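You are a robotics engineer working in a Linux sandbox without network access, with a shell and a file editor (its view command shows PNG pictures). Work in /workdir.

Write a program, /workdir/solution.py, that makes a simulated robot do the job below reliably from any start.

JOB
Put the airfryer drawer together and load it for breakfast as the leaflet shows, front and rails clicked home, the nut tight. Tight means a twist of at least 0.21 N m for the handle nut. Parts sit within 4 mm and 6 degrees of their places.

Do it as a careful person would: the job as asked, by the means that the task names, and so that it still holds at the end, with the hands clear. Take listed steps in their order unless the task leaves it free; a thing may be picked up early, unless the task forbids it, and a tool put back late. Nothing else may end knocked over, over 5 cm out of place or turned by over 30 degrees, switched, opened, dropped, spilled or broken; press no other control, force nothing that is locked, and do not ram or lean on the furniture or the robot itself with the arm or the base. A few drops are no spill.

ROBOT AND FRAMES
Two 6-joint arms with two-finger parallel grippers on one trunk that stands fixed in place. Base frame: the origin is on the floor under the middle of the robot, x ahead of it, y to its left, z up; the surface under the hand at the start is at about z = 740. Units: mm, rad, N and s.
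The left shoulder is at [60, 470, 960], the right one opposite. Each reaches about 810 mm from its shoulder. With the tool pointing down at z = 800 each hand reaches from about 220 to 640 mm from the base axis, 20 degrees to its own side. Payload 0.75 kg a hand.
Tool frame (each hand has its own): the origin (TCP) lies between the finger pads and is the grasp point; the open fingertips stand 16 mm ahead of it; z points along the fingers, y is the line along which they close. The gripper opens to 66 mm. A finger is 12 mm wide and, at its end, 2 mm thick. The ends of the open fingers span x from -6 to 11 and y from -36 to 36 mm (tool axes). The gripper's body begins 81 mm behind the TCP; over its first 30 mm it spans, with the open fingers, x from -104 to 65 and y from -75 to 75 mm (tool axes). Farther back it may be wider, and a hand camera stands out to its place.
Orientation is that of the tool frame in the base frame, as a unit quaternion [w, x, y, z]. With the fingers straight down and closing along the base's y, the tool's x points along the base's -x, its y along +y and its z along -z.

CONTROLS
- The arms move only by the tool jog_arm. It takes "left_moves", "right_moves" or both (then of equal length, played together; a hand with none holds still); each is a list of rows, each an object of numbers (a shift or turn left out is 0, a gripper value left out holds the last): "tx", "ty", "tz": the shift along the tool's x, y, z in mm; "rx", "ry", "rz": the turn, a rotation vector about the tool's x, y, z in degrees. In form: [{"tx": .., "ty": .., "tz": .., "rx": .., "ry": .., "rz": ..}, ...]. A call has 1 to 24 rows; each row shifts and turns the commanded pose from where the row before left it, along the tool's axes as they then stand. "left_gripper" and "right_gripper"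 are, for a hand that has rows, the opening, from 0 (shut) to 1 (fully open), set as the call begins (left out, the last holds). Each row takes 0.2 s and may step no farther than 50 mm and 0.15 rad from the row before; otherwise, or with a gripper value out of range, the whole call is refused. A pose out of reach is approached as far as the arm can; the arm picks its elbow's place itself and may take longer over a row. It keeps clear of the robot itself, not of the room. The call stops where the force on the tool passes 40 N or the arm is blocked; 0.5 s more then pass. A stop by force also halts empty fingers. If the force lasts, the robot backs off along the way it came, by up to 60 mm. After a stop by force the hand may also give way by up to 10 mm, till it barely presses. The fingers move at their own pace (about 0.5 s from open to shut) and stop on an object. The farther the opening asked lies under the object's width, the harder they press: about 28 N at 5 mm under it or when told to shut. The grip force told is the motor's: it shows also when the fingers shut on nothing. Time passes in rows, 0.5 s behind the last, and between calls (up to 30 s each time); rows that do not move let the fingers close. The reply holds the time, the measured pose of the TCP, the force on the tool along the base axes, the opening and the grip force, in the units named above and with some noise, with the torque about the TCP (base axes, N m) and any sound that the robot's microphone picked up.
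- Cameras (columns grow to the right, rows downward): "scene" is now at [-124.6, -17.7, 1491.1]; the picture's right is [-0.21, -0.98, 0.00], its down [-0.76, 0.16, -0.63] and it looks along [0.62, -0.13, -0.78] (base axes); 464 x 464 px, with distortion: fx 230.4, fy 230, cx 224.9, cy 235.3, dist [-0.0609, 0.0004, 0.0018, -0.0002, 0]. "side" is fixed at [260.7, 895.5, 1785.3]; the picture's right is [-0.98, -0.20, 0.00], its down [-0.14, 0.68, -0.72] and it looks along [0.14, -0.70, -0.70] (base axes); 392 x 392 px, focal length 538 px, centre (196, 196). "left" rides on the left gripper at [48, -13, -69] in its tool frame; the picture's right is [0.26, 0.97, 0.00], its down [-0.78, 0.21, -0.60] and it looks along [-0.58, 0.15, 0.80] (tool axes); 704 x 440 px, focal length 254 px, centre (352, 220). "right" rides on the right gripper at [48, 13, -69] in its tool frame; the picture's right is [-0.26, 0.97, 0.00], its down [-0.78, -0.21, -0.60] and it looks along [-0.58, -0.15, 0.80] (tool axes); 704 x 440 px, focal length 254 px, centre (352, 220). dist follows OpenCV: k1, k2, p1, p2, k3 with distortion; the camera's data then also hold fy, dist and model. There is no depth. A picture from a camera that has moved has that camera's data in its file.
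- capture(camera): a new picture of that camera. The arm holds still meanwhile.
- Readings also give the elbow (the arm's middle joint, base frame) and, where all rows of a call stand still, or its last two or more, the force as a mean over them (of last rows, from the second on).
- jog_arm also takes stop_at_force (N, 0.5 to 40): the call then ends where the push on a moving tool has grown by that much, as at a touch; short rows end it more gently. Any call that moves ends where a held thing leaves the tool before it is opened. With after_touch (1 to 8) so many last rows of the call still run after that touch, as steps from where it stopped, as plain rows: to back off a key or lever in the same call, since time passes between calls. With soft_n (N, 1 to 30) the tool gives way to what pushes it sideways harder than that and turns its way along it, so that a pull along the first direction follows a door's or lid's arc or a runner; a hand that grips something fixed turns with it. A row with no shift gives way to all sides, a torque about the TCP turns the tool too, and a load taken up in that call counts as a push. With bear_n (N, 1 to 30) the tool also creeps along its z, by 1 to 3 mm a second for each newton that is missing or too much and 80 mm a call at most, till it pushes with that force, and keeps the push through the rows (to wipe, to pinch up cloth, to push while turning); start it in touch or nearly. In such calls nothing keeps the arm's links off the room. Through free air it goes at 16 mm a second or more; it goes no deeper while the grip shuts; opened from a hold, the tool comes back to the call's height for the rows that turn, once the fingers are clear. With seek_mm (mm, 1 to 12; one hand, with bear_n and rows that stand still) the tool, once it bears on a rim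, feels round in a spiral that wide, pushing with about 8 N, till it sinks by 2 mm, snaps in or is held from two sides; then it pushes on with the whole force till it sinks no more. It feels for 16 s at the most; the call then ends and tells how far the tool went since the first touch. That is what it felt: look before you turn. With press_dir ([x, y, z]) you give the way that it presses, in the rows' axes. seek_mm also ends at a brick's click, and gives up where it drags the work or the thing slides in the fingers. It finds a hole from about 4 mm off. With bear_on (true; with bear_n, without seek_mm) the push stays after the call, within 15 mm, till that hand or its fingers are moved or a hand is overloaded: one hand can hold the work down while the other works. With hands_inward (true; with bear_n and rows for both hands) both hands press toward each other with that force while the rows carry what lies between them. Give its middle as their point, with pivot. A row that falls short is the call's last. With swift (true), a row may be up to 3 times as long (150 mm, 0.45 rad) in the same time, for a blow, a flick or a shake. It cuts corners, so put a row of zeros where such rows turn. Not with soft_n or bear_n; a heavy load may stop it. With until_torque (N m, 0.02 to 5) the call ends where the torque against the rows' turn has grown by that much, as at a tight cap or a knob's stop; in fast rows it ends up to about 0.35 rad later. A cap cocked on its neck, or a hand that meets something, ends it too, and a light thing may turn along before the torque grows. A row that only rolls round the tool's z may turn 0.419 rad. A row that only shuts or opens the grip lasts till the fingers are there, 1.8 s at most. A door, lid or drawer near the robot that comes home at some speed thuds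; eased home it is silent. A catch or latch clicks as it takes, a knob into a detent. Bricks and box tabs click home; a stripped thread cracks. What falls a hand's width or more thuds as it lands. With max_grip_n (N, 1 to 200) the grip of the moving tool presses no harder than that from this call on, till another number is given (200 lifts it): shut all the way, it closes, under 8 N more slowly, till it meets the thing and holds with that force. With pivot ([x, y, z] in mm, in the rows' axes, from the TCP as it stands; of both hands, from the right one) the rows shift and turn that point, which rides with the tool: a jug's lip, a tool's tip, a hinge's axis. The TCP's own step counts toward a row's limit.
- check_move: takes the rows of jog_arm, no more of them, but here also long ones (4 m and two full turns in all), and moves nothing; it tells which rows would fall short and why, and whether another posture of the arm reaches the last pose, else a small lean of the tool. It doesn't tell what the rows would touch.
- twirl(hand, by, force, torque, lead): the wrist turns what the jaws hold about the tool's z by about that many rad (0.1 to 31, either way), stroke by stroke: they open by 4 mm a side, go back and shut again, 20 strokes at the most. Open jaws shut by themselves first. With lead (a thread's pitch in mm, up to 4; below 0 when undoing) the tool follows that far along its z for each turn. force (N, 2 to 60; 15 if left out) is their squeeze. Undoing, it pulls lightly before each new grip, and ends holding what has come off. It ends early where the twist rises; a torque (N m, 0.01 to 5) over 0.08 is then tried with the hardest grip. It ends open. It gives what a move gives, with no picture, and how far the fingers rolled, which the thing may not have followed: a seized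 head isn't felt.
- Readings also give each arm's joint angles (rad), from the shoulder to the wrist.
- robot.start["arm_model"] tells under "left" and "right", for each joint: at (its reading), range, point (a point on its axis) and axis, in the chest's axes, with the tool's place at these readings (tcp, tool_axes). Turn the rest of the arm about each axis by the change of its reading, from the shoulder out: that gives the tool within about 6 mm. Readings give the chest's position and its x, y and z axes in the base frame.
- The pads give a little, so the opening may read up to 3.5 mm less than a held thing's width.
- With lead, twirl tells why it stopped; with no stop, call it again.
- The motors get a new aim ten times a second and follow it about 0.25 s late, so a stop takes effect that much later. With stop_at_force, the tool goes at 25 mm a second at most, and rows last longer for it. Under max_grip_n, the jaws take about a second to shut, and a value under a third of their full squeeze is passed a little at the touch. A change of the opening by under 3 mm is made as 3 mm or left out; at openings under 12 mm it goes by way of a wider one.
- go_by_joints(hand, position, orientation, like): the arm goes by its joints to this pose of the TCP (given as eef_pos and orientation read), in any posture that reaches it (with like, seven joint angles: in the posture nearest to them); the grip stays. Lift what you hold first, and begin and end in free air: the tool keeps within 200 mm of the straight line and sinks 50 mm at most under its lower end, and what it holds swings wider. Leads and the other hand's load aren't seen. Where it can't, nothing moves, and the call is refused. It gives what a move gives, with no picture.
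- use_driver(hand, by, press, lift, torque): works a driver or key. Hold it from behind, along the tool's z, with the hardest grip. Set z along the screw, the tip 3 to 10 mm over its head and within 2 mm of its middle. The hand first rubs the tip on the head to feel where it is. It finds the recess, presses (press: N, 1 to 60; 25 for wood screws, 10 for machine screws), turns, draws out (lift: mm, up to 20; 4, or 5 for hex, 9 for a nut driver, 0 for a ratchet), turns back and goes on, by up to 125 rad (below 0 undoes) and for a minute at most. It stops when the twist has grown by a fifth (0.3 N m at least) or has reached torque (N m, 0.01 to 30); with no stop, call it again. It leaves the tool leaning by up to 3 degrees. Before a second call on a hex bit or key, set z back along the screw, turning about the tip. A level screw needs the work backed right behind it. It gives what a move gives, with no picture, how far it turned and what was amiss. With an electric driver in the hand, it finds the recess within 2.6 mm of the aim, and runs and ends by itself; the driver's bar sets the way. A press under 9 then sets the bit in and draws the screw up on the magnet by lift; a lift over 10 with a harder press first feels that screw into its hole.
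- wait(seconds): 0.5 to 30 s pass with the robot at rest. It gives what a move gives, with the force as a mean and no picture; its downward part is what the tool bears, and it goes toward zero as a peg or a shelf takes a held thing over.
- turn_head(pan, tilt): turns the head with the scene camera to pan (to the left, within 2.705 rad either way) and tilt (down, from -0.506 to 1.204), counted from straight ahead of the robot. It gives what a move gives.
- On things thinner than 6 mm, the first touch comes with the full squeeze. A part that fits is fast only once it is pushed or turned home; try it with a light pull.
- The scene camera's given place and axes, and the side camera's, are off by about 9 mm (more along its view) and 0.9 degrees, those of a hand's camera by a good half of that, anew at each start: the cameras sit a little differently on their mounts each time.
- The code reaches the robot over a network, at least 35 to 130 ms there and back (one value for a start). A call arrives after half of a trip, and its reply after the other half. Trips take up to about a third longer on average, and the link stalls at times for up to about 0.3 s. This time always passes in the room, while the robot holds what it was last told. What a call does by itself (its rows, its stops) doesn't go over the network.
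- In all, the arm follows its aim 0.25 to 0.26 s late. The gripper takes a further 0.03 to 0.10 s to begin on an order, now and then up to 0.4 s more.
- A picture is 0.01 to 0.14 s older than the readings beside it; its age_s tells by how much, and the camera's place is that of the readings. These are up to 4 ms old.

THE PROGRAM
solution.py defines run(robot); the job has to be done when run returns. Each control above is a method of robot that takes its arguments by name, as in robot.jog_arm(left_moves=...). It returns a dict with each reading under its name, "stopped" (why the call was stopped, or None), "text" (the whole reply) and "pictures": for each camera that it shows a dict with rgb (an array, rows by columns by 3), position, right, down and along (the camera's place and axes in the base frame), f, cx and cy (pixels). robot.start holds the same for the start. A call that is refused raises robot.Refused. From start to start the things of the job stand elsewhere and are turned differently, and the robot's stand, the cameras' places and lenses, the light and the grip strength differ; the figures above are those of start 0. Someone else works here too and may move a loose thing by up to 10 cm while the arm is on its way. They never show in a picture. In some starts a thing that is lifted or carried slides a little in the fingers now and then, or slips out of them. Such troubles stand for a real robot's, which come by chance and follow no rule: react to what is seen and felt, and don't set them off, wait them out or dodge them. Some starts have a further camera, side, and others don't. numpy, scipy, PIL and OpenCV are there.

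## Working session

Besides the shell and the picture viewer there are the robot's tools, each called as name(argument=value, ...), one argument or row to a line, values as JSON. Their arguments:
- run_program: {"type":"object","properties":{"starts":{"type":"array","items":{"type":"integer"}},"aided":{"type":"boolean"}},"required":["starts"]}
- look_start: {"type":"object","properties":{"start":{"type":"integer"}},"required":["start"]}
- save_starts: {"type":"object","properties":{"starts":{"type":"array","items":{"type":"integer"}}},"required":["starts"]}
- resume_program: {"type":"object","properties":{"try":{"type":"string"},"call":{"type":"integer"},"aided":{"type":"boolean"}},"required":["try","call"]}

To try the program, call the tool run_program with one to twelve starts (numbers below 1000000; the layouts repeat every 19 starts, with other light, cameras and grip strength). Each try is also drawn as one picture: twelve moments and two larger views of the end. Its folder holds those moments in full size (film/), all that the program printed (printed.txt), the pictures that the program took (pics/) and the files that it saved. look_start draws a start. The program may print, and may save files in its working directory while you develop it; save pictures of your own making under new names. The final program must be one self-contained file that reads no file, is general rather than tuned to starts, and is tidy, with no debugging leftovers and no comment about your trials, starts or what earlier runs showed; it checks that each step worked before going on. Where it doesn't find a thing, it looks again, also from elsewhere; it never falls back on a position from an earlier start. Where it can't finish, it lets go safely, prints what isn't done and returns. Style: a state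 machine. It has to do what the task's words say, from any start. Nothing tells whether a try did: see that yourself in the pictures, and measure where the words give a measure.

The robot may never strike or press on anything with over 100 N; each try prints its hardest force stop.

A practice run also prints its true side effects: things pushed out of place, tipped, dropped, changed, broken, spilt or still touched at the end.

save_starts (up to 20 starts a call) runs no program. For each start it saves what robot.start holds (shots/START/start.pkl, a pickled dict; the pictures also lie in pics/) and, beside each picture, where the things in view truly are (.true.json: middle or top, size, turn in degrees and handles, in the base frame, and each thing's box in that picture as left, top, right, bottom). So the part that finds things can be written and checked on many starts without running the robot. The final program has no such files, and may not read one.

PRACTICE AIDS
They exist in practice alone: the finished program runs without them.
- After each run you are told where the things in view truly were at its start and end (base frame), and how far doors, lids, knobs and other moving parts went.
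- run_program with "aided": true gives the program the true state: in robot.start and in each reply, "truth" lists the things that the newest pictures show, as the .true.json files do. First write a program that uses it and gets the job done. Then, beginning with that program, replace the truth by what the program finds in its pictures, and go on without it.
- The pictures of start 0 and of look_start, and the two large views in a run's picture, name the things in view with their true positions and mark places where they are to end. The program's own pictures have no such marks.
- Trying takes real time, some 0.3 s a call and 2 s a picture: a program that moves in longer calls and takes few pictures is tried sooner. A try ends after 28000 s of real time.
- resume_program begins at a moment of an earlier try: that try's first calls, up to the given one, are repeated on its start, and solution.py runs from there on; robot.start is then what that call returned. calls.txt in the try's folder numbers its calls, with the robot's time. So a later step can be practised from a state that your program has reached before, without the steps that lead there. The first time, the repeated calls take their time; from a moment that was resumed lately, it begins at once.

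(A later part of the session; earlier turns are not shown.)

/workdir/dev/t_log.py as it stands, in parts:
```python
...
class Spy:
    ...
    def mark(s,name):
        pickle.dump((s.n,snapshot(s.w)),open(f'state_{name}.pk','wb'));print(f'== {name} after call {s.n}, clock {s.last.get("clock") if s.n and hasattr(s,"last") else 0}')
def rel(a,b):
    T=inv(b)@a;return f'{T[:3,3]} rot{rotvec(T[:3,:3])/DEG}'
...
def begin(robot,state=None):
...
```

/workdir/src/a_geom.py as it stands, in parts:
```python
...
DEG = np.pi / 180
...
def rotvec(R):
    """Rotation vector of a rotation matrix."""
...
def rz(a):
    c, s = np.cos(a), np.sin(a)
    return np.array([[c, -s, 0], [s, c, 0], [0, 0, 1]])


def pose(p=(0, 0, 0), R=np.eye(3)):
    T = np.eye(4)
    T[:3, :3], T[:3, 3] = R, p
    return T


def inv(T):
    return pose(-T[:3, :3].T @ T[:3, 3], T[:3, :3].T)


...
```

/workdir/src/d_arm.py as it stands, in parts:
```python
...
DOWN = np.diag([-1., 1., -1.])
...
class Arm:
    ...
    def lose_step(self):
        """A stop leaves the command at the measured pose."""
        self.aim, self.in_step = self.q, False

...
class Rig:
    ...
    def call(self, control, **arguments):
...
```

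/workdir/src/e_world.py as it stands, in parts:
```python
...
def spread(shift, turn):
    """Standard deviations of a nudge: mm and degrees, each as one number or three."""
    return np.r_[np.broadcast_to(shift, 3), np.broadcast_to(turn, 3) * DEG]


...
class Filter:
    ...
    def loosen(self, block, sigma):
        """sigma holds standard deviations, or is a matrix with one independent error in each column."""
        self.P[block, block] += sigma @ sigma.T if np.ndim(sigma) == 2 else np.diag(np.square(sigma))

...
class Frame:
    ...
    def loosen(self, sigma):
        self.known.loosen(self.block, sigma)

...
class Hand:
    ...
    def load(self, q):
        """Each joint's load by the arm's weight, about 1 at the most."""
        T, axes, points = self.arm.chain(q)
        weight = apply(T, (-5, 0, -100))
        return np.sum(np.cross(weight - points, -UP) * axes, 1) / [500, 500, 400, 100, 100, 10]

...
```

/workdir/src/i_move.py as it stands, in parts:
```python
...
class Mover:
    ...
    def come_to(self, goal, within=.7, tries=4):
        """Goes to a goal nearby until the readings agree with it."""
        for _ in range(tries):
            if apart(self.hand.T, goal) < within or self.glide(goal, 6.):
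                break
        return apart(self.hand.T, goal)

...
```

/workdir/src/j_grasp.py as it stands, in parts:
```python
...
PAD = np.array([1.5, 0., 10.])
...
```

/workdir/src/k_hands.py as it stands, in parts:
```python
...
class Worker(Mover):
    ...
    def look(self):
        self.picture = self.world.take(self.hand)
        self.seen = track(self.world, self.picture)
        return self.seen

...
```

```bash
cd /workdir; cat dev/t_log.py dev/t_front.py dev/t_handle.py dev/t_nut.py dev/lib.py dev/show.py dev/build.py; ls start0/pics pics view
```

```text
import pickle,time,os
np.set_printoptions(precision=1,suppress=True,linewidth=170)
def snapshot(w):
    fr={}
    ids={id(h):s for s,h in w.hands.items()}
    alls=[w.board]+w.parts
    ids.update({id(t):k for k,t in enumerate(alls)})
    def enc(v):
        if id(v) in ids: return ('ref',ids[id(v)])
        if isinstance(v,(np.ndarray,float,int,bool,str,slice,np.floating,np.bool_,type(None))): return ('val',v.copy() if isinstance(v,np.ndarray) else v)
        return None
    def attrs(o): return {k:enc(v) for k,v in vars(o).items() if enc(v)}
    return dict(x=w.known.x.copy(),P=w.known.P.copy(),things=[attrs(t) for t in alls],hands={s:attrs(h) for s,h in w.hands.items()},
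        arms={s:attrs(h.arm) for s,h in w.hands.items()},cams={s:attrs(h.camera) for s,h in w.hands.items()},scene=attrs(w.scene_camera) if w.scene_camera else None,world=attrs(w))
def restore(w,S):
    alls=[w.board]+w.parts
    if S['scene']: w.scene_camera=Camera(w.known,np.eye(4),np.zeros(6))
    def put(o,d):
        for k,(t,v) in d.items(): setattr(o,k,(w.hands[v] if isinstance(v,str) else alls[v]) if t=='ref' else (v.copy() if isinstance(v,np.ndarray) else v))
    for t,d in zip(alls,S['things']): put(t,d)
    for s,h in w.hands.items(): put(h,S['hands'][s]);put(h.arm,S['arms'][s]);put(h.camera,S['cams'][s])
    if S['scene']: put(w.scene_camera,S['scene'])
    put(w,{k:v for k,v in S['world'].items() if k!='scene_camera'})
    w.known.x,w.known.P=S['x'].copy(),S['P'].copy()
    for t in w.parts: t.best=t.best or Sighting(.8,50)
class Spy:
    """Logs every call, with the state before it."""
    def __init__(s,w,first=0):
        s.w,s.n,s.call,s.f=w,first,w.rig.call,open('log.pk','wb');w.rig.call=s
        pickle.dump((first,'start',{},{k:v for k,v in w.rig.robot.start.items() if k!='pictures'},None),s.f)
    def __call__(s,control,**a):
        S=snapshot(s.w) if control=='capture' else None
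        r=s.call(control,**a);s.n+=1
        q=dict(r)
        if control!='capture': q.pop('pictures',None)
        else:
            q['pictures']={k:dict(v,rgb=cv2.imencode('.png',np.asarray(v['rgb']))[1]) for k,v in r['pictures'].items()}
            S['P']=S['P'].astype(np.float64)
        pickle.dump((s.n,control,a,q,S),s.f);s.f.flush();s.last=r
        if r.get('stopped') or r.get('heard'): print(f'   [{s.n}] {control}: {r.get("stopped")} {r.get("heard") or ""}')
        return r
    def mark(s,name):
        pickle.dump((s.n,snapshot(s.w)),open(f'state_{name}.pk','wb'));print(f'== {name} after call {s.n}, clock {s.last.get("clock") if s.n and hasattr(s,"last") else 0}')
def rel(a,b):
    T=inv(b)@a;return f'{T[:3,3]} rot{rotvec(T[:3,:3])/DEG}'
def shares(m): return ' '.join(f'{t.name.split()[-1]}:{v.share:.2f}/{v.amount:.0f}' for t,v in m.seen.items() if v.amount>25 or t is m.hand.held)
def begin(robot,state=None):
    w=World(robot);M={s:Worker(w,h) for s,h in w.hands.items()};n=0
    if state:
        n,S=pickle.load(open(state,'rb'));restore(w,S)
        for a in w.rig.arms.values(): a.read(robot.start)
    spy=Spy(w,n);M['left'].mate,M['right'].mate=M['right'],M['left']
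    for t in w.parts: t.best=Sighting(.8,50) if state else None
    if state:
        for m in M.values(): m.hand.camera.picture=Picture(dict(rgb=np.zeros((440,704,3),np.uint8),f=254.,cx=352,cy=220),m.hand.camera)
        for m in M.values():
            if m.hand.held: m.grasp=min(GRASPS[m.hand.held.kind.name],key=lambda g:apart(m.hand.held.T@g.T,m.hand.T))
        return w,M,spy
    for m in M.values(): m.park()
    for m in M.values():
        h=m.hand
        for n,width in enumerate((30,66)):
            m.arm.grip(width)
            pic=w.take(h);e={h:finger_edges(h.arm.width,h.camera.local[:3,3])}
            sup=acquire(w,pic,e) if n==0 else fit(w.known,pic,e)
    pic=w.take();find_board(w,pic);take_stock(w,pic,[w.pan,w.front,w.nut]+w.moulds+w.spits)
    for m in M.values():
        k=m.arm.sign
        for x,y,d in((130,-10,460),(330,-20,340),(90,-90,330),(90,90,360)):
            B=w.board.T
            if m.face(apply(B,(k*x,y,10)),d,heights=(90,78,66,54),across=B[:3,0]): take_stock(w,w.take(m.hand),w.parts)
        m.park()
    print('missing',[t.name for t in w.parts if not t.found]);spy.mark('survey')
    return w,M,spy
def run(robot):
    w,M,spy=begin(robot,'/workdir/runs/013_start0/state_held.pk')
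    seat=lambda:w.pan.T@pose((107.5,0,10));m=M['right'];h=m.hand;m.grasp=g=[g for g in GRASPS['front'] if g.tilt==0 and g.point[1]==0][0]
    m.travel(m.tool_for(lifted(seat(),45)));m.look();print(shares(m),rel(w.front.T,seat()))
    t=time.time();m.mate.watch(w.front,w.pan);print('watch',time.time()-t);m.mate.look();print(shares(m.mate),rel(w.front.T,seat()))
    for k in range(5):
        e=m.come_to(m.tool_for(lifted(seat(),44)),.6,3);a=rel(w.front.T,seat());m.glide(m.tool_for(lifted(seat(),32)),3.,settle=k%2==0);print(k,round(e,1),a,'->',rel(w.front.T,seat()))
    print(m.line_up(lambda:lifted(seat(),29)),shares(m),rel(w.front.T,seat()));spy.mark('over')
    r=w.rig.call('jog_arm',right_moves=[{'tz':0}]*6,bear_n=15,seek_mm=4);m.arm.lose_step();print(r['text'][:600],list(r))
    m.doubt_hold();m.look_both();print(m.arm.force,shares(m.mate),shares(m),rel(w.front.T,seat()));spy.mark('down')
def run(robot):
    w,M,spy=begin(robot,'/workdir/runs/016_start0/state_held.pk')
    m=M['right'];h=m.hand;m.grasp=g=[g for g in GRASPS['handle'] if g.tilt==0][0];seat=lambda:w.front.T@pose((26.4,0,44))
    m.bring_over(seat,31,w.front);print(shares(m.mate),'|',shares(m),rel(w.handle.T,seat()));spy.mark('over')
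    m.glide(m.tool_for(lifted(seat(),31)),3.,settle=False);print(rel(w.handle.T,seat()))
    m.seek(6,3);print(spy.last.get('the right tool went since the first touch'));m.look_both();print(shares(m.mate),'|',shares(m),rel(w.handle.T,seat()));spy.mark('down')
    m.let_go(w.front);m.withdraw();m.look_both();print(shares(m.mate),'|',shares(m),rel(w.handle.T,seat()));m.mate.park();spy.mark('handle')
    seat=lambda:w.front.T@pose((26.4,0,61.8))
    cost,h,g,tg=choose(w,w.nut,[seat()@t for t in w.nut.kind.twins],w.hands.values(),30);tw=inv(seat())@tg;print(cost,h.arm.side,g.tilt,rel(tg@g.T,w.front.T))
    m.pick(w.nut,g);print('width',m.arm.width,shares(m),rel(w.nut.T@g.T,h.T));spy.mark('nutheld')
    m.bring_over(lambda:seat()@tw,13,w.front);print(shares(m.mate),'|',shares(m),rel(w.nut.T,seat()@tw));spy.mark('nutover')
    m.glide(m.tool_for(lifted(seat()@tw,13)),3.,settle=False);print(rel(w.nut.T,seat()@tw))
    m.seek(6,3);print(spy.last.get('the right tool went since the first touch'));m.look_both();print(shares(m.mate),'|',shares(m),rel(w.nut.T,seat()@tw));spy.mark('nutdown')
def run(robot):
    w,M,spy=begin(robot,'/workdir/runs/017_start0/state_nutdown.pk')
    m=M['right'];h=m.hand;a=m.arm;a.lose_step()
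    def tell(r): return ' '.join(f"{t['centre']}{t['yaw']:.0f}" for t in r['truth'] if t['name'] in('handle nut','drawer handle','fryer pan'))
    m.let_go(w.front,spare=7)
    def station(turn):
        T=w.front.T@pose((26.4,0,(inv(w.front.T)@w.nut.T)[2,3]+13),rz(0)@DOWN)@pose(R=rz(np.pi))@pose(-PAD*[0,0,1],rz(turn));return T
    print(rel(h.T,station(0)))
    th=14
    m.come_to(station(-th*DEG),.8);print(rel(h.T,station(0)))
    for k in range(70):
        r=w.rig.call('jog_arm',right_moves=[{'tz':0}]*4+[{'rz':th}]*2,right_gripper=0,max_grip_n=15,until_torque=.3);tq=r['right_wrist_torque'];wd=a.width;turned=rotvec(station(0)[:3,:3].T@h.T[:3,:3])[2]/DEG
        if r['stopped']: a.lose_step();print(r['text'][:200])
        r2=w.rig.call('jog_arm',right_moves=[{'tz':0}]*2+[{'rz':-(turned+th)/2 if r['stopped'] else -th}]*2,right_gripper=36/66)
        if k%6==5 or r['stopped'] or k<3:
            w.pan.loosen(spread((2,2,.1),(.1,.1,1)));w.nut.loosen(spread((.2,.2,1),.5));w.handle.loosen(spread((.2,.2,.5),(.5,1,2)))
            m.look();print(k,tq,wd,'%.1f'%turned,tell(spy.last),rel(h.T,station(0)),'%.1f'%(inv(w.front.T)@w.nut.T)[2,3]);m.come_to(station(-th*DEG),1.)
            if r['stopped']: break
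    spy.mark('turned')
import glob,sys,pickle,time,json
sys.path.insert(0,'/workdir/dev')
for _f in sorted(glob.glob('/workdir/src/*.py')): exec(compile(open(_f).read(),_f,'exec'),globals())
from sheet import sheet,gam
np.set_printoptions(precision=2,suppress=True,linewidth=170)
def overlay(w,pic,z=1,ctr=None,size=None,g=.7,fingers=False,things=None):
    im=gam(pic.rgb,g);size=size or tuple(int(v*z) for v in pic.size);ctr=pic.size/2-.5 if ctr is None else ctr;o=np.array(size)/2-.5-z*np.array(ctr)
    im=cv2.warpAffine(im,np.array([[z,0,o[0]],[0,z,o[1]]],float),size,flags=cv2.INTER_CUBIC);C=inv(pic.camera.T)
    for t in things or w.things:
        e=w.in_view(pic,t)
        if not len(e): continue
        for p in pic.project(apply(C@t.T,e.point)): cv2.circle(im,tuple(((p*z+o)*16).astype(int)),12,(0,255,0),-1,cv2.LINE_AA,4)
    if fingers:
        for h in w.hands.values():
            if h.camera is pic.camera:
                for s,T in h.bodies()[:2]:
                    X=apply(C@T,s.skin)
                    for p in pic.project(X[X[:,2]>5]): cv2.circle(im,tuple((np.clip(p*z+o,-99,3000)*16).astype(int)),12,(255,0,255),-1,cv2.LINE_AA,4)
    return im
TN={'pan':'fryer pan','front':'drawer front','handle':'drawer handle','nut':'handle nut','plate':'crisper plate','teal mould':'teal egg mould','orange mould':'orange egg mould','rail':'notched rail','spit':'sausage spit','board':'white kitchen board'}
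def versus(t,truth):
    c=apply(t.T,t.shape.centre);o=[x for x in truth if x['name']==TN[t.name]]
    if not o: return None,None
    x=min(o,key=lambda x:np.linalg.norm(c-x['centre']));return c-x['centre'],x
exec(open('/workdir/dev/t_log.py').read())
np.set_printoptions(precision=2,suppress=True,linewidth=170)
def folder(tag): return sorted(glob.glob(f'/workdir/runs/*{tag}'))[-1]
def load(tag):
    f=open(folder(tag)+'/log.pk','rb');L=[]
    while True:
        try: L.append(pickle.load(f))
        except Exception: return L
def truth_of(start):
    out={}
    for c in ('scene','side','left','right'):
        try: T=json.load(open(f'/workdir/shots/{start%19}/pics/000_{c}.true.json'))['things']
        except Exception: continue
        for t in T: out[t['name'],tuple(t['centre'])]=t
    return list(out.values())
class Replay:
    Refused=ValueError
    def __init__(s,tag): s.log=load(tag);s.start=s.log[0][3];s.k=0
    def set(s,r): s.r=dict(r,pictures={k:dict(v,rgb=cv2.imdecode(v['rgb'],1)) for k,v in r['pictures'].items()});return list(r['pictures'])[0]
    def until_capture(s,w):
        while True:
            s.k+=1
            if s.k>=len(s.log): return None
            n,c,a,r,S=s.log[s.k]
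            if c=='capture': return s.set(r)
            for a in w.rig.arms.values(): a.read(r)
    def capture(s,camera): return s.r
    def captures(s): return [e[0] for e in s.log if e[1]=='capture']
    def at(s,n):
        """World as it was before capture n, and that picture."""
        e=[e for e in s.log if e[0]==n and e[1]=='capture'][0];w=World(s);restore(w,e[4]);name=s.set(e[3])
        return w,w.take(w.hands.get(name))
"""show.py tag n n ... : pictures with the state after tracking them (-b: before)"""
from lib import *
a=[x for x in sys.argv[2:] if not x.startswith('-')];R=Replay(sys.argv[1]);C=R.captures();ims=[];lab=[]
if not a: print(C);sys.exit()
for n in map(int,a):
    n=max(c for c in C if c<=n);w,p=R.at(n)
    if '-b' not in sys.argv: seen=track(w,p);print(n,' '.join(f'{t.name}:{v.share:.2f}/{v.amount:.0f}' for t,v in seen.items()))
    ims.append(gam(p.rgb,.6) if '-r' in sys.argv else overlay(w,p,1.,g=.6));lab.append(n)
sheet(ims,2,'/workdir/view/s.png',lab)
"""python3 dev/build.py [test]  -> solution.py (with dev/t_<test>.py appended)"""
import sys,glob
def source(): return '\n\n'.join(open(f).read() for f in sorted(glob.glob('/workdir/src/*.py')))
if __name__=='__main__':
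    s=source()
    for a in sys.argv[1:]: s+='\n\n'+open(f'/workdir/dev/t_{a}.py').read()
    open('/workdir/solution.py','w').write(s);compile(s,'s','exec');print(s.count('\n'),'lines')
pics:

start0/pics:
000_left.json
000_left.png
000_right.json
000_right.png
000_scene.json
000_scene.png
000_side.json
000_side.png

view:
a.png
all_scene.png
s.png
s1.png
s2.png
s3.png
t.png
```

View /workdir/start0/pics/000_scene.png

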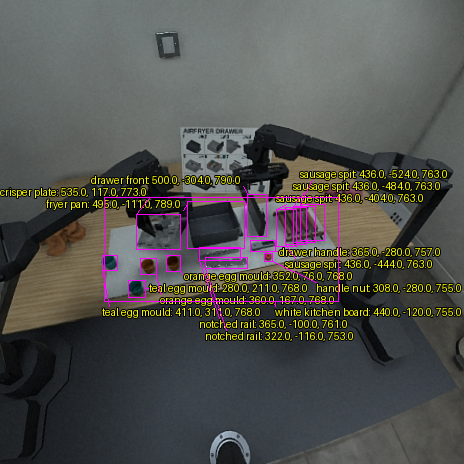

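```bash
cd /workdir; ls runs/020_start0 | head -30; tail -30 runs/020_start0/printed.txt; python3 -c "
import json
T=json.load(open('shots/0/pics/000_scene.true.json'))
print({k:v for k,v in T.items() if k!='things'})
for t in T['things']: print(t)
"
```

```text
calls.txt
film
film.png
log.pk
pics
printed.txt
solution.py
state_turned.pk
[-3.5  0.3  2.2] rot[-0.8  2.6 10.1]
[-0.9  1.7  5. ] rot[ -0.6   0.2 -13.9]
0 [0.04, 0.16, 0.11] 28.0 13.6 [495.0, -111.0, 789.0]-90 [494.0, -268.0, 810.0]-90 [495.0, -233.0, 834.0]-63 [-0.2  0.1  4.5] rot[ -1.    0.2 -13.5] 69.4
1 [0.08, 0.1, 0.09] 27.6 14.2 [495.0, -111.0, 789.0]-90 [493.0, -268.0, 810.0]-90 [494.0, -233.0, 834.0]-90 [2.  0.3 1.1] rot[ -0.4   0.3 -13.3] 69.5
2 [0.07, 0.12, 0.09] 27.6 13.4 [494.0, -112.0, 789.0]-91 [492.0, -268.0, 810.0]-90 [493.0, -233.0, 834.0]-118 [ 1.9 -0.1  0.5] rot[ -0.4   0.1 -14. ] 69.4
5 [0.14, -0.06, 0.11] 28.0 13.4 [494.0, -113.0, 789.0]-91 [491.0, -269.0, 810.0]-90 [492.0, -234.0, 834.0]157 [ 0.2 -0.8 -0.2] rot[ -0.2  -0.1 -14. ] 69.2
11 [0.01, 0.08, 0.15] 28.3 12.8 [494.0, -113.0, 789.0]-91 [491.0, -269.0, 810.0]-90 [493.0, -234.0, 834.0]-8 [ 0.6 -0.8 -0.9] rot[ -0.2  -0.1 -14.1] 68.9
17 [0.07, 0.01, 0.1] 28.0 13.6 [494.0, -113.0, 789.0]-91 [490.0, -269.0, 810.0]-91 [492.0, -235.0, 833.0]-173 [ 0.9 -0.2 -0.6] rot[ -0.3   0.2 -13.5] 68.5
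23 [0.1, -0.22, 0.13] 28.3 13.7 [493.0, -114.0, 789.0]-91 [489.0, -270.0, 810.0]-91 [490.0, -235.0, 833.0]21 [ 1.2 -0.6 -1.2] rot[ -0.4   0.2 -14.1] 67.8
29 [-0.08, 0.19, 0.13] 28.0 13.3 [493.0, -114.0, 789.0]-91 [489.0, -270.0, 810.0]-91 [490.0, -235.0, 832.0]-144 [ 1.  -1.1 -0.2] rot[  0.2  -0.2 -13.7] 67.2
35 [0.02, -0.09, 0.12] 28.3 13.5 [493.0, -114.0, 789.0]-91 [488.0, -271.0, 810.0]-92 [490.0, -236.0, 832.0]49 [ 0.4 -0.8 -0.3] rot[ -0.1  -0.3 -14.2] 67.1
41 [0.13, -0.16, 0.12] 28.0 13.5 [493.0, -115.0, 789.0]-91 [488.0, -271.0, 810.0]-92 [490.0, -236.0, 831.0]-115 [ 1.1 -0.5 -0.7] rot[  0.   -0.1 -13.6] 66.5
47 [-0.16, 0.09, 0.15] 28.3 13.1 [493.0, -115.0, 789.0]-91 [489.0, -271.0, 810.0]-91 [491.0, -236.0, 831.0]80 [ 0.2 -1.1 -1. ] rot[  0.2  -0.3 -13.4] 66.0
53 [0.04, 0.3, 0.06] 28.0 13.4 [493.0, -115.0, 789.0]-91 [489.0, -271.0, 810.0]-93 [490.0, -236.0, 830.0]-84 [ 0.6 -0.7 -1.2] rot[  0.1  -0.1 -13.9] 65.5
59 [-0.08, 0.2, 0.16] 28.3 13.8 [493.0, -115.0, 789.0]-91 [489.0, -272.0, 811.0]-93 [490.0, -237.0, 830.0]111 [ 0.2 -0.7 -1. ] rot[  0.    0.1 -13.4] 65.3
65 [0.0, 0.0, 0.08] 28.0 13.2 [494.0, -115.0, 789.0]-91 [490.0, -272.0, 811.0]-94 [491.0, -237.0, 829.0]-56 [ 0.  -1.1 -1.2] rot[  0.5  -0.  -13.5] 65.0
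== turned after call 352, clock 639.1
{'time_s': 0.0}
{'name': 'fryer pan', 'centre': [495.0, -111.0, 789.0], 'size': [213.0, 160.0, 83.0], 'yaw': -90.0, 'tilt': 0, 'foot_top_z': [748.0, 831.0], 'box': [187, 201, 244, 248]}
{'name': 'drawer handle', 'centre': [365.0, -280.0, 757.0], 'size': [100.0, 28.0, 18.0], 'yaw': -90.0, 'tilt': 0, 'foot_top_z': [748.0, 766.0], 'box': [250, 240, 275, 251]}
{'name': 'crisper plate', 'centre': [535.0, 117.0, 773.0], 'size': [176.0, 146.0, 50.0], 'yaw': -19.0, 'tilt': 0, 'foot_top_z': [748.0, 798.0], 'box': [136, 214, 180, 249]}
{'name': 'teal egg mould', 'centre': [280.0, 211.0, 768.0], 'size': [48.0, 47.0, 40.0], 'yaw': -127.0, 'tilt': 0, 'foot_top_z': [748.0, 788.0], 'box': [128, 280, 145, 297]}
{'name': 'orange egg mould', 'centre': [352.0, 76.0, 768.0], 'size': [48.0, 47.0, 40.0], 'yaw': -170.0, 'tilt': 0, 'foot_top_z': [748.0, 788.0], 'box': [166, 255, 180, 271]}
{'name': 'orange egg mould', 'centre': [360.0, 167.0, 768.0], 'size': [48.0, 47.0, 40.0], 'yaw': 88.0, 'tilt': 0, 'foot_top_z': [748.0, 788.0], 'box': [140, 258, 156, 274]}
{'name': 'teal egg mould', 'centre': [411.0, 311.0, 768.0], 'size': [48.0, 47.0, 40.0], 'yaw': 70.0, 'tilt': 0, 'foot_top_z': [748.0, 788.0], 'box': [102, 255, 117, 270]}
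{'name': 'sausage spit', 'centre': [436.0, -404.0, 763.0], 'size': [22.0, 208.0, 22.0], 'yaw': -90.0, 'tilt': 11, 'foot_top_z': [750.0, 776.0], 'box': [276, 209, 296, 246]}
{'name': 'sausage spit', 'centre': [436.0, -444.0, 763.0], 'size': [22.0, 208.0, 22.0], 'yaw': -90.0, 'tilt': 11, 'foot_top_z': [750.0, 776.0], 'box': [285, 207, 306, 244]}
{'name': 'sausage spit', 'centre': [436.0, -484.0, 763.0], 'size': [22.0, 208.0, 22.0], 'yaw': -90.0, 'tilt': 11, 'foot_top_z': [750.0, 776.0], 'box': [293, 206, 315, 242]}
{'name': 'sausage spit', 'centre': [436.0, -524.0, 763.0], 'size': [22.0, 208.0, 22.0], 'yaw': -90.0, 'tilt': 11, 'foot_top_z': [750.0, 776.0], 'box': [300, 204, 324, 240]}
{'name': 'drawer front', 'centre': [500.0, -304.0, 790.0], 'size': [48.0, 170.0, 84.0], 'yaw': -90.0, 'tilt': 0, 'foot_top_z': [748.0, 832.0], 'box': [247, 194, 266, 236]}
{'name': 'handle nut', 'centre': [308.0, -280.0, 755.0], 'size': [29.0, 29.0, 15.0], 'yaw': -90.0, 'tilt': 0, 'foot_top_z': [748.0, 763.0], 'box': [264, 253, 272, 261]}
{'name': 'notched rail', 'centre': [365.0, -100.0, 761.0], 'size': [160.0, 11.0, 26.0], 'yaw': -90.0, 'tilt': 0, 'foot_top_z': [748.0, 774.0], 'box': [199, 247, 240, 260]}
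{'name': 'notched rail', 'centre': [322.0, -116.0, 753.0], 'size': [160.0, 11.0, 26.0], 'yaw': 82.0, 'tilt': 90, 'foot_top_z': [748.0, 759.0], 'box': [205, 257, 247, 268]}
{'name': 'white kitchen board', 'centre': [440.0, -120.0, 755.0], 'size': [900.0, 330.0, 31.0], 'yaw': -90.0, 'tilt': 0, 'foot_top_z': [740.0, 771.0], 'box': [104, 197, 338, 301]}
```

```bash
cd /workdir; cat > dev/t_nut2.py <<'EOF'
def run(robot):
    w,M,spy=begin(robot,'/workdir/runs/020_start0/state_turned.pk')
    m=M['right'];h=m.hand;a=m.arm
    def tell(r): return ' '.join(f"{t['centre']}{t['yaw']:.0f}/{t['tilt']}" for t in r['truth'] if t['name'] in('handle nut','drawer handle','fryer pan'))
    def station(turn):
        T=w.front.T@pose((26.4,0,(inv(w.front.T)@w.nut.T)[2,3]+13),rz(0)@DOWN)@pose(R=rz(np.pi))@pose(-PAD*[0,0,1],rz(turn));return T
    th=14;stops=0
    for k in range(60):
        r=w.rig.call('jog_arm',right_moves=[{'tz':0}]*4+[{'rz':th/2}]*4,right_gripper=0,max_grip_n=15,until_torque=.3);tq=r['right_wrist_torque'];wd=a.width;turned=rotvec(station(0)[:3,:3].T@h.T[:3,:3])[2]/DEG
        if r['stopped']: a.lose_step();print(r['text'][:200])
        r2=w.rig.call('jog_arm',right_moves=[{'tz':0}]*2+[{'rz':-(turned+th)/2 if r['stopped'] else -th}]*2,right_gripper=36/66)
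        print(k,tq,wd,'%.1f'%turned)
        if k%4==3 or r['stopped']:
            w.pan.loosen(spread((2,2,.1),(.1,.1,1)));w.nut.loosen(spread((.2,.2,1),.5));w.handle.loosen(spread((.2,.2,.5),(.5,1,2)))
            m.look();print('   ',tell(spy.last),rel(h.T,station(0)),'%.1f'%(inv(w.front.T)@w.nut.T)[2,3],rel(w.handle.T,w.front.T));m.come_to(station(-th*DEG),1.)
            spy.mark(f'k{k}')
            stops+=bool(r['stopped'])
            yaw=[t['yaw'] for t in spy.last['truth'] if t['name']=='fryer pan']
            if stops>2 or (yaw and abs(yaw[0]+91)>8): break
EOF
python3 dev/build.py log nut2
```

```text
1693 lines
```

resume_program(
  try="020_start0",
  call=352,
  aided=true,
)

```text
start 0: the program ran to its end; ended at 977 s after 167 calls; force stops 0; side effects: none; picture: runs/021_start0/film.png
truly, at the start (base frame, mm): fryer pan middle [495.0, -111.0, 789.0], turned -90.0 degrees; drawer handle middle [365.0, -280.0, 757.0], turned -90.0 degrees; crisper plate middle [535.0, 117.0, 773.0], turned -19.0 degrees; teal egg mould middle [280.0, 211.0, 768.0], turned -127.0 degrees; orange egg mould middle [352.0, 76.0, 768.0], turned -170.0 degrees; orange egg mould middle [360.0, 167.0, 768.0], turned 88.0 degrees; teal egg mould middle [411.0, 311.0, 768.0], turned 70.0 degrees; sausage spit middle [436.0, -404.0, 763.0], turned -90.0 degrees; sausage spit middle [436.0, -444.0, 763.0], turned -90.0 degrees; sausage spit middle [436.0, -484.0, 763.0], turned -90.0 degrees; sausage spit middle [436.0, -524.0, 763.0], turned -90.0 degrees; drawer front middle [500.0, -304.0, 790.0], turned -90.0 degrees; handle nut middle [308.0, -280.0, 755.0], turned -90.0 degrees; notched rail middle [365.0, -100.0, 761.0], turned -90.0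 degrees; notched rail middle [322.0, -116.0, 753.0], turned 82.0 degrees; white kitchen board middle [440.0, -120.0, 755.0], turned -90.0 degrees
truly, at the end (base frame, mm): fryer pan middle [497.0, -114.0, 789.0], turned -92.0 degrees; drawer handle middle [489.0, -270.0, 812.0], turned -96.0 degrees; crisper plate middle [535.0, 118.0, 773.0], turned -19.0 degrees; teal egg mould middle [280.0, 212.0, 768.0], turned -127.0 degrees; orange egg mould middle [352.0, 77.0, 768.0], turned -170.0 degrees; orange egg mould middle [360.0, 168.0, 768.0], turned 88.0 degrees; teal egg mould middle [411.0, 312.0, 768.0], turned 70.0 degrees; sausage spit middle [436.0, -404.0, 763.0], turned -90.0 degrees; sausage spit middle [437.0, -444.0, 763.0], turned -90.0 degrees; sausage spit middle [437.0, -484.0, 763.0], turned -90.0 degrees; sausage spit middle [437.0, -524.0, 763.0], turned -90.0 degrees; drawer front middle [492.0, -224.0, 800.0], turned -92.0 degrees; handle nut middle [492.0, -236.0, 829.0], turned -68.0 degrees; notched rail middle [365.0, -99.0, 761.0], turned -90.0 degrees; notched rail middle [322.0, -115.0, 753.0], turned 82.0 degrees; white kitchen board middle [440.0, -119.0, 755.0], turned -90.0 degrees
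0]-95/0 [491.0, -239.0, 829.0]-63/0 [-1.2  0.2  0.7] rot[  0.1   0.  -13.7] 64.7 [25.5  1.2 46.5] rot[-0.3 -0.  -3.2]
== k31 after call 435, clock 807.1
32 [0.06, -0.1, 0.19] 28.0 13.1
33 [0.01, -0.14, 0.4] 27.3 13.3
34 [-0.14, 0.19, 0.31] 27.3 13.5
35 [0.03, -0.08, 0.35] 27.3 13.1
    [495.0, -117.0, 789.0]-92/0 [489.0, -273.0, 812.0]-95/0 [491.0, -238.0, 829.0]-64/0 [ 2.2 -0.7  1.1] rot[  0.   -0.2 -13.9] 64.7 [25.6  1.2 46.4] rot[-0.3 -0.2 -3.2]
== k35 after call 447, clock 829.7
36 [0.01, 0.04, 0.31] 27.6 13.6
37 [0.03, 0.08, 0.31] 27.3 13.8
38 [0.04, -0.1, 0.27] 26.9 14.1
39 [-0.23, -0.05, 0.13] 26.9 14.1
    [496.0, -115.0, 789.0]-92/0 [490.0, -272.0, 812.0]-95/0 [492.0, -237.0, 829.0]-65/0 [3.8 0.1 0.2] rot[ -0.    0.  -13.2] 64.8 [25.7  1.2 46. ] rot[-0.3 -0.5 -3.2]
== k39 after call 460, clock 854.5
40 [-0.16, 0.18, 0.35] 27.3 13.5
41 [-0.22, 0.07, 0.37] 27.3 13.5
42 [-0.14, 0.16, 0.34] 27.3 13.5
43 [-0.1, 0.1, 0.34] 27.3 13.3
    [496.0, -115.0, 789.0]-92/0 [490.0, -271.0, 812.0]-95/0 [492.0, -236.0, 829.0]-66/0 [2.8 0.4 0.7] rot[ -0.1  -0.2 -13.3] 65.0 [25.8  1.2 46. ] rot[-0.2 -0.7 -3.2]
== k43 after call 471, clock 878.5
44 [-0.05, -0.03, 0.23] 28.0 13.2
45 [0.11, -0.12, 0.16] 28.0 13.8
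46 [0.14, -0.13, 0.19] 28.0 13.5
47 [0.06, 0.11, 0.16] 28.0 13.8
    [496.0, -115.0, 789.0]-92/0 [489.0, -271.0, 812.0]-95/0 [491.0, -237.0, 829.0]-66/0 [-1.1 -1.6 -0.9] rot[  0.3  -0.2 -13.9] 65.3 [25.7  1.3 46. ] rot[-0.3 -0.9 -3.2]
== k47 after call 481, clock 899.6
48 [-0.13, 0.19, 0.38] 27.3 13.8
49 [-0.07, -0.14, 0.3] 26.9 13.4
50 [-0.2, 0.01, 0.32] 27.3 13.4
51 [-0.14, -0.09, 0.32] 27.3 13.7
    [496.0, -115.0, 789.0]-92/0 [489.0, -271.0, 812.0]-95/0 [492.0, -236.0, 829.0]-67/0 [ 3.2 -1.4 -0.5] rot[  0.1  -0.1 -13.2] 65.3 [25.7  1.3 46. ] rot[-0.3 -0.8 -3.2]
== k51 after call 494, clock 927.3
52 [0.07, -0.23, 0.17] 28.3 13.4
53 [-0.04, -0.06, 0.22] 28.3 13.2
54 [0.12, -0.14, 0.16] 28.3 13.5
55 [0.15, -0.13, 0.18] 28.3 13.0
    [496.0, -115.0, 789.0]-92/0 [488.0, -271.0, 812.0]-96/0 [491.0, -236.0, 829.0]-68/0 [-1.2 -0.7  0.3] rot[ -0.   -0.3 -14.3] 65.5 [25.7  1.3 45.9] rot[-0.5 -1.  -3.1]
== k55 after call 507, clock 952.0
56 [-0.18, 0.08, 0.33] 27.3 13.5
57 [-0.31, 0.22, 0.26] 27.3 13.5
58 [-0.23, 0.3, 0.26] 27.3 13.8
59 [-0.23, 0.22, 0.26] 27.3 13.7
    [497.0, -114.0, 789.0]-92/0 [489.0, -270.0, 812.0]-96/0 [492.0, -236.0, 829.0]-68/0 [ 3.2 -0.8 -0.7] rot[  0.1  -0.1 -13.2] 65.7 [25.8  1.3 45.9] rot[-0.5 -0.9 -3.2]
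== k59 after call 519, clock 977.2
```

```bash
cd /workdir; head -60 runs/021_start0/printed.txt; cd dev; python3 show.py 021_start0 519 -r; cp ../view/s.png ../view/s1.png
```

```text
0 [-0.11, 0.14, 0.16] 28.3 13.5
1 [-0.1, -0.21, 0.21] 28.3 13.4
2 [-0.06, -0.17, 0.16] 28.3 13.6
3 [-0.15, 0.09, 0.17] 28.0 13.5
    [494.0, -115.0, 789.0]-91/0 [491.0, -272.0, 812.0]-94/1 [492.0, -237.0, 829.0]84/0 [ 1.4 -0.5 -1.1] rot[  0.1   0.1 -13.3] 64.2 [25.2  0.8 47.8] rot[-0.5  2.3 -2.9]
== k3 after call 362, clock 660.7
4 [-0.17, 0.06, 0.15] 28.0 13.3
5 [-0.17, -0.09, 0.18] 27.6 13.6
6 [-0.13, -0.23, 0.16] 27.6 13.1
7 [-0.13, 0.04, 0.19] 28.0 13.3
    [494.0, -116.0, 789.0]-91/0 [491.0, -272.0, 812.0]-94/0 [492.0, -237.0, 829.0]-26/0 [ 1.4 -0.7  0.2] rot[ -0.   -0.1 -13.7] 63.9 [25.2  0.9 47.5] rot[-0.4  1.3 -3.2]
== k7 after call 374, clock 683.7
8 [0.11, -0.12, 0.27] 28.3 13.6
9 [0.09, -0.06, 0.36] 27.6 13.3
10 [0.16, -0.1, 0.31] 28.0 13.5
11 [-0.15, 0.06, 0.37] 28.0 13.3
    [495.0, -116.0, 789.0]-91/0 [491.0, -272.0, 812.0]-94/0 [493.0, -237.0, 829.0]-57/0 [-1.1 -0.3 -1. ] rot[  0.2  -0.2 -13.6] 64.1 [25.3  0.9 47.2] rot[-0.3  0.9 -3.1]
== k11 after call 387, clock 708.2
12 [-0.1, 0.07, 0.38] 28.0 13.6
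13 [0.14, 0.09, 0.28] 27.6 13.8
14 [0.05, -0.16, 0.41] 28.0 13.4
15 [0.0, -0.07, 0.38] 27.6 13.4
    [495.0, -116.0, 789.0]-91/0 [491.0, -272.0, 812.0]-94/0 [492.0, -238.0, 829.0]-58/0 [-0.3 -0.5  0.3] rot[  0.1  -0.1 -13.3] 64.3 [25.4  1.  47. ] rot[-0.3  0.7 -3.1]
== k15 after call 397, clock 728.8
16 [0.07, -0.1, 0.27] 27.6 13.1
17 [0.07, -0.14, 0.3] 28.0 13.0
18 [-0.08, 0.09, 0.31] 28.0 12.8
19 [0.12, -0.04, 0.3] 28.0 13.1
    [494.0, -116.0, 789.0]-91/0 [490.0, -273.0, 812.0]-94/0 [492.0, -238.0, 829.0]-60/0 [-0.4 -0.3  0.3] rot[  0.    0.  -14.1] 64.4 [25.4  1.1 46.8] rot[-0.3  0.5 -3.1]
== k19 after call 406, clock None
20 [-0.01, 0.12, 0.28] 28.0 12.8
21 [0.03, 0.05, 0.28] 27.6 13.1
22 [0.0, -0.22, 0.31] 27.6 13.1
23 [0.06, -0.09, 0.29] 27.6 12.9
    [494.0, -117.0, 789.0]-91/0 [490.0, -273.0, 812.0]-95/0 [492.0, -238.0, 829.0]-61/0 [-0.3 -0.8  0.2] rot[ -0.   -0.  -14.2] 64.5 [25.4  1.2 46.7] rot[-0.3  0.3 -3.2]
== k23 after call 415, clock None
24 [0.14, -0.01, 0.22] 27.6 13.0
25 [-0.05, 0.15, 0.16] 27.6 13.1
26 [0.13, -0.12, 0.24] 28.0 13.0
27 [0.06, -0.01, 0.24] 27.6 13.0
    [494.0, -117.0, 789.0]-91/0 [490.0, -273.0, 812.0]-95/0 [492.0, -239.0, 829.0]-62/0 [-1.3 -0.7 -0.4] rot[ -0.1  -0.1 -14.2] 64.5 [25.5  1.1 46.6] rot[-0.3  0.2 -3.1]
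== k27 after call 425, clock 786.6
28 [0.08, -0.03, 0.25] 28.0 13.8
29 [-0.05, 0.14, 0.25] 28.0 13.6
30 [-0.08, 0.04, 0.21] 28.0 13.6
31 [-0.04, 0.04, 0.24] 28.0 13.5
    [494.0, -117.0, 789.0]-92/0 [489.0, -274.0, 812.0]-95/0 [491.0, -239.0, 829.0]-63/0 [-1.2  0.2  0.7] rot[  0.1   0.  -13.7] 64.7 [25.5  1.2 46.5] rot[-0.3 -0.  -3.2]
== k31 after call 435, clock 807.1
32 [0.06, -0.1, 0.19] 28.0 13.1
33 [0.01, -0.14, 0.4] 27.3 13.3
34 [-0.14, 0.19, 0.31] 27.3 13.5
35 [0.03, -0.08, 0.35] 27.3 13.1
    [495.0, -117.0, 789.0]-92/0 [489.0, -273.0, 812.0]-95/0 [491.0, -238.0, 829.0]-64/0 [ 2.2 -0.7  1.1] rot[  0.   -0.2 -13.9] 64.7 [25.6  1.2 46.4] rot[-0.3 -0.2 -3.2]
== k35 after call 447, clock 829.7
36 [0.01, 0.04, 0.31] 27.6 13.6
37 [0.03, 0.08, 0.31] 27.3 13.8
38 [0.04, -0.1, 0.27] 26.9 14.1
39 [-0.23, -0.05, 0.13] 26.9 14.1
    [496.0, -115.0, 789.0]-92/0 [490.0, -272.0, 812.0]-95/0 [492.0, -237.0, 829.0]-65/0 [3.8 0.1 0.2] rot[ -0.    0.  -13.2] 64.8 [25.7  1.2 46. ] rot[-0.3 -0.5 -3.2]
== k39 after call 460, clock 854.5
516 board:0.84/27 pan:0.82/34 front:0.78/87 plate:0.81/8 nut:0.71/46 teal mould:0.59/8 orange mould:0.71/11 handle:0.78/57 rail:0.75/6
```

View /workdir/view/s1.png

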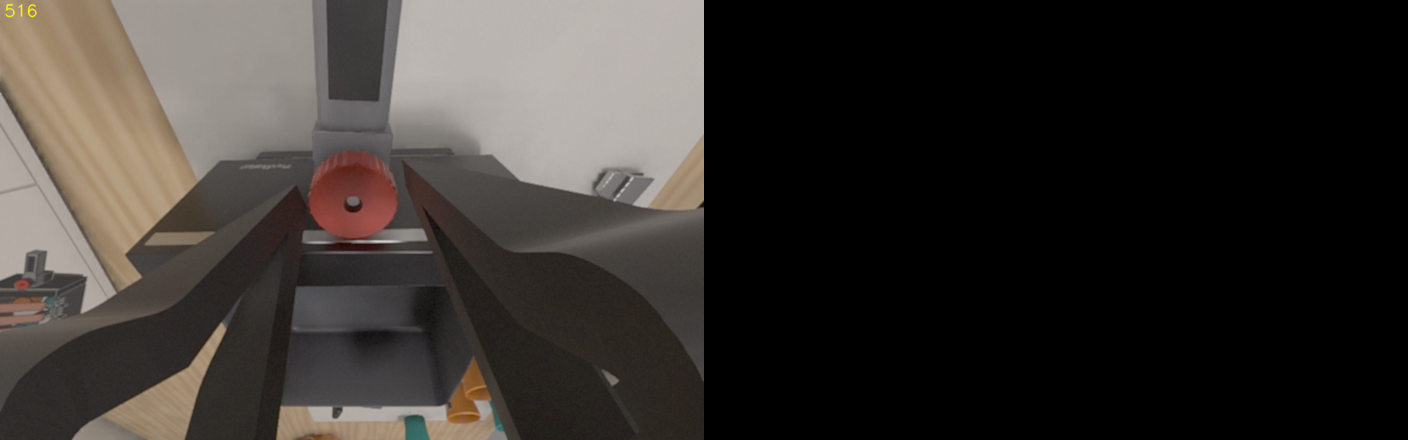

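```bash
cd /workdir; cat > dev/t_nut2.py <<'EOF'
def run(robot):
    w,M,spy=begin(robot,'/workdir/runs/021_start0/state_k3.pk')
    m=M['right'];h=m.hand;a=m.arm
    def tell(r): return ' '.join(f"{t['centre']}{t['yaw']:.0f}/{t['tilt']}" for t in r['truth'] if t['name'] in('handle nut','drawer handle','fryer pan'))
    def station(turn):
        T=w.front.T@pose((26.4,0,(inv(w.front.T)@w.nut.T)[2,3]+13),rz(0)@DOWN)@pose(R=rz(np.pi))@pose(-PAD*[0,0,1],rz(turn));return T
    th=14
    def stroke(grip,tq,n):
        r=w.rig.call('jog_arm',right_moves=[{'tz':0}]*6+[{'rz':2*th/n}]*n,right_gripper=0,max_grip_n=grip,until_torque=tq);wd=a.width;turned=rotvec(station(0)[:3,:3].T@h.T[:3,:3])[2]/DEG
        if r['stopped']: a.lose_step()
        r2=w.rig.call('jog_arm',right_moves=[{'tz':0}]*2+[{'rz':-(turned+th)/2 if r['stopped'] else -th}]*2,right_gripper=36/66)
        print(grip,tq,r['right_wrist_torque'],r['right_grip_force'],wd,'%.1f'%turned,r['stopped'])
        w.pan.loosen(spread((2,2,.1),(.1,.1,1)));w.nut.loosen(spread((.2,.2,.3),.5));w.handle.loosen(spread((.2,.2,.2),(.5,1,2)))
        m.look();print('   ',tell(spy.last),rel(h.T,station(0)),'%.1f'%(inv(w.front.T)@w.nut.T)[2,3],rel(w.handle.T,w.front.T));m.come_to(station(-th*DEG),1.)
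        return r['stopped']
    for k in range(10):
        if stroke(15,.08,4): break
    print([t for t in spy.last.get('truth',[]) if 'nut' in t['name']]);spy.mark('snug')
    for tq in (.2,.25,.3,.3,.35,.4,.5,.6,.8): stroke(200,tq,10)
EOF
python3 dev/build.py log nut2
```

```text
1693 lines
```

resume_program(
  try="021_start0",
  call=362,
  aided=true,
)

```text
start 0: the program ran to its end; ended at 810 s after 86 calls; force stops 0; side effects: none; picture: runs/022_start0/film.png
truly, at the start (base frame, mm): fryer pan middle [495.0, -111.0, 789.0], turned -90.0 degrees; drawer handle middle [365.0, -280.0, 757.0], turned -90.0 degrees; crisper plate middle [535.0, 117.0, 773.0], turned -19.0 degrees; teal egg mould middle [280.0, 211.0, 768.0], turned -127.0 degrees; orange egg mould middle [352.0, 76.0, 768.0], turned -170.0 degrees; orange egg mould middle [360.0, 167.0, 768.0], turned 88.0 degrees; teal egg mould middle [411.0, 311.0, 768.0], turned 70.0 degrees; sausage spit middle [436.0, -404.0, 763.0], turned -90.0 degrees; sausage spit middle [436.0, -444.0, 763.0], turned -90.0 degrees; sausage spit middle [436.0, -484.0, 763.0], turned -90.0 degrees; sausage spit middle [436.0, -524.0, 763.0], turned -90.0 degrees; drawer front middle [500.0, -304.0, 790.0], turned -90.0 degrees; handle nut middle [308.0, -280.0, 755.0], turned -90.0 degrees; notched rail middle [365.0, -100.0, 761.0], turned -90.0 degrees; notched rail middle [322.0, -116.0, 753.0], turned 82.0 degrees; white kitchen board middle [440.0, -120.0, 755.0], turned -90.0 degrees
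truly, at the end (base frame, mm): fryer pan middle [490.0, -116.0, 789.0], turned -94.0 degrees; drawer handle middle [479.0, -271.0, 812.0], turned -97.0 degrees; crisper plate middle [535.0, 117.0, 773.0], turned -19.0 degrees; teal egg mould middle [280.0, 211.0, 768.0], turned -127.0 degrees; orange egg mould middle [352.0, 76.0, 768.0], turned -170.0 degrees; orange egg mould middle [360.0, 167.0, 768.0], turned 88.0 degrees; teal egg mould middle [411.0, 311.0, 768.0], turned 70.0 degrees; sausage spit middle [436.0, -404.0, 763.0], turned -90.0 degrees; sausage spit middle [436.0, -444.0, 763.0], turned -90.0 degrees; sausage spit middle [436.0, -484.0, 763.0], turned -90.0 degrees; sausage spit middle [436.0, -524.0, 763.0], turned -90.0 degrees; drawer front middle [483.0, -225.0, 800.0], turned -94.0 degrees; handle nut middle [482.0, -237.0, 829.0], turned -75.0 degrees; notched rail middle [365.0, -100.0, 761.0], turned -90.0 degrees; notched rail middle [322.0, -116.0, 753.0], turned 82.0 degrees; white kitchen board middle [440.0, -120.0, 755.0], turned -90.0 degrees
4.7 [25.5  1.2 46.7] rot[-0.4  0.2 -3.2]
   [398] jog_arm: stopped in row 9 (right hand): the torque grew by the amount asked; the commanded pose is now the measured one 
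200 0.25 [-0.04, -0.23, -0.23] 27.4 27.6 -9.9 stopped in row 9 (right hand): the torque grew by the amount asked; the commanded pose is now the measured one
    [492.0, -117.0, 789.0]-92/0 [486.0, -273.0, 812.0]-95/0 [488.0, -238.0, 829.0]-63/0 [-1.  -1.   1.3] rot[ -0.    0.1 -14.6] 64.8 [25.5  1.2 46.5] rot[-0.5 -0.  -3.1]
   [405] jog_arm: stopped in row 10 (right hand): the torque grew by the amount asked; the commanded pose is now the measured one 
200 0.3 [-0.03, -0.2, -0.28] 27.9 27.3 -8.1 stopped in row 10 (right hand): the torque grew by the amount asked; the commanded pose is now the measured one
    [492.0, -116.0, 789.0]-93/0 [483.0, -272.0, 812.0]-96/0 [486.0, -238.0, 829.0]-66/0 [ 1.2 -1.2  1.1] rot[ -0.2   0.3 -14.9] 64.8 [25.6  1.2 46.4] rot[-0.5 -0.  -3.2]
200 0.3 [0.01, -0.11, 0.4] 28.5 27.3 12.1 None
    [491.0, -116.0, 789.0]-93/0 [482.0, -272.0, 812.0]-96/0 [485.0, -237.0, 829.0]-70/0 [ 3.3 -1.3  1.2] rot[ -0.2   0.  -14.8] 65.1 [25.6  1.2 46.4] rot[-0.5 -0.1 -3.2]
   [417] jog_arm: stopped in row 12 (right hand): the torque grew by the amount asked; the commanded pose is now the measured one 
200 0.35 [0.02, -0.15, -0.19] 28.2 27.6 -1.1 stopped in row 12 (right hand): the torque grew by the amount asked; the commanded pose is now the measured one
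    [491.0, -116.0, 789.0]-93/0 [480.0, -271.0, 812.0]-97/0 [483.0, -237.0, 829.0]-72/0 [ 1.9 -1.2  0. ] rot[ -0.2   0.1 -14.6] 65.2 [25.6  1.2 46.3] rot[-0.4 -0.1 -3.1]
200 0.4 [0.08, -0.07, 0.48] 27.9 28.0 7.5 None
    [491.0, -115.0, 789.0]-94/0 [480.0, -271.0, 812.0]-97/0 [483.0, -237.0, 829.0]-73/0 [ 1.6 -1.5  0.3] rot[  0.1   0.  -18.9] 65.3 [25.6  1.1 46.3] rot[-0.5 -0.3 -3.2]
200 0.5 [0.07, -0.22, 0.3] 28.0 27.6 9.6 None
    [491.0, -115.0, 789.0]-93/0 [480.0, -271.0, 812.0]-97/0 [484.0, -237.0, 829.0]-73/0 [ 1.2 -0.7  0.2] rot[  0.1   0.  -17. ] 65.6 [25.7  1.1 46.3] rot[-0.5 -0.5 -3.2]
200 0.6 [0.05, -0.16, 0.24] 28.0 27.6 11.8 None
    [490.0, -116.0, 789.0]-94/0 [479.0, -271.0, 812.0]-97/0 [483.0, -237.0, 829.0]-75/0 [ 2.1 -2.5  0.7] rot[  0.1  -0.2 -15.2] 65.5 [25.7  1.2 46.2] rot[-0.5 -0.6 -3.1]
200 0.8 [-0.01, -0.16, 0.27] 27.5 27.6 12.9 None
    [490.0, -116.0, 789.0]-94/0 [479.0, -271.0, 812.0]-97/0 [482.0, -237.0, 829.0]-75/0 [ 1.7 -1.   0.3] rot[ -0.1  -0.1 -14. ] 65.5 [25.7  1.2 46.2] rot[-0.4 -0.5 -3.2]
```

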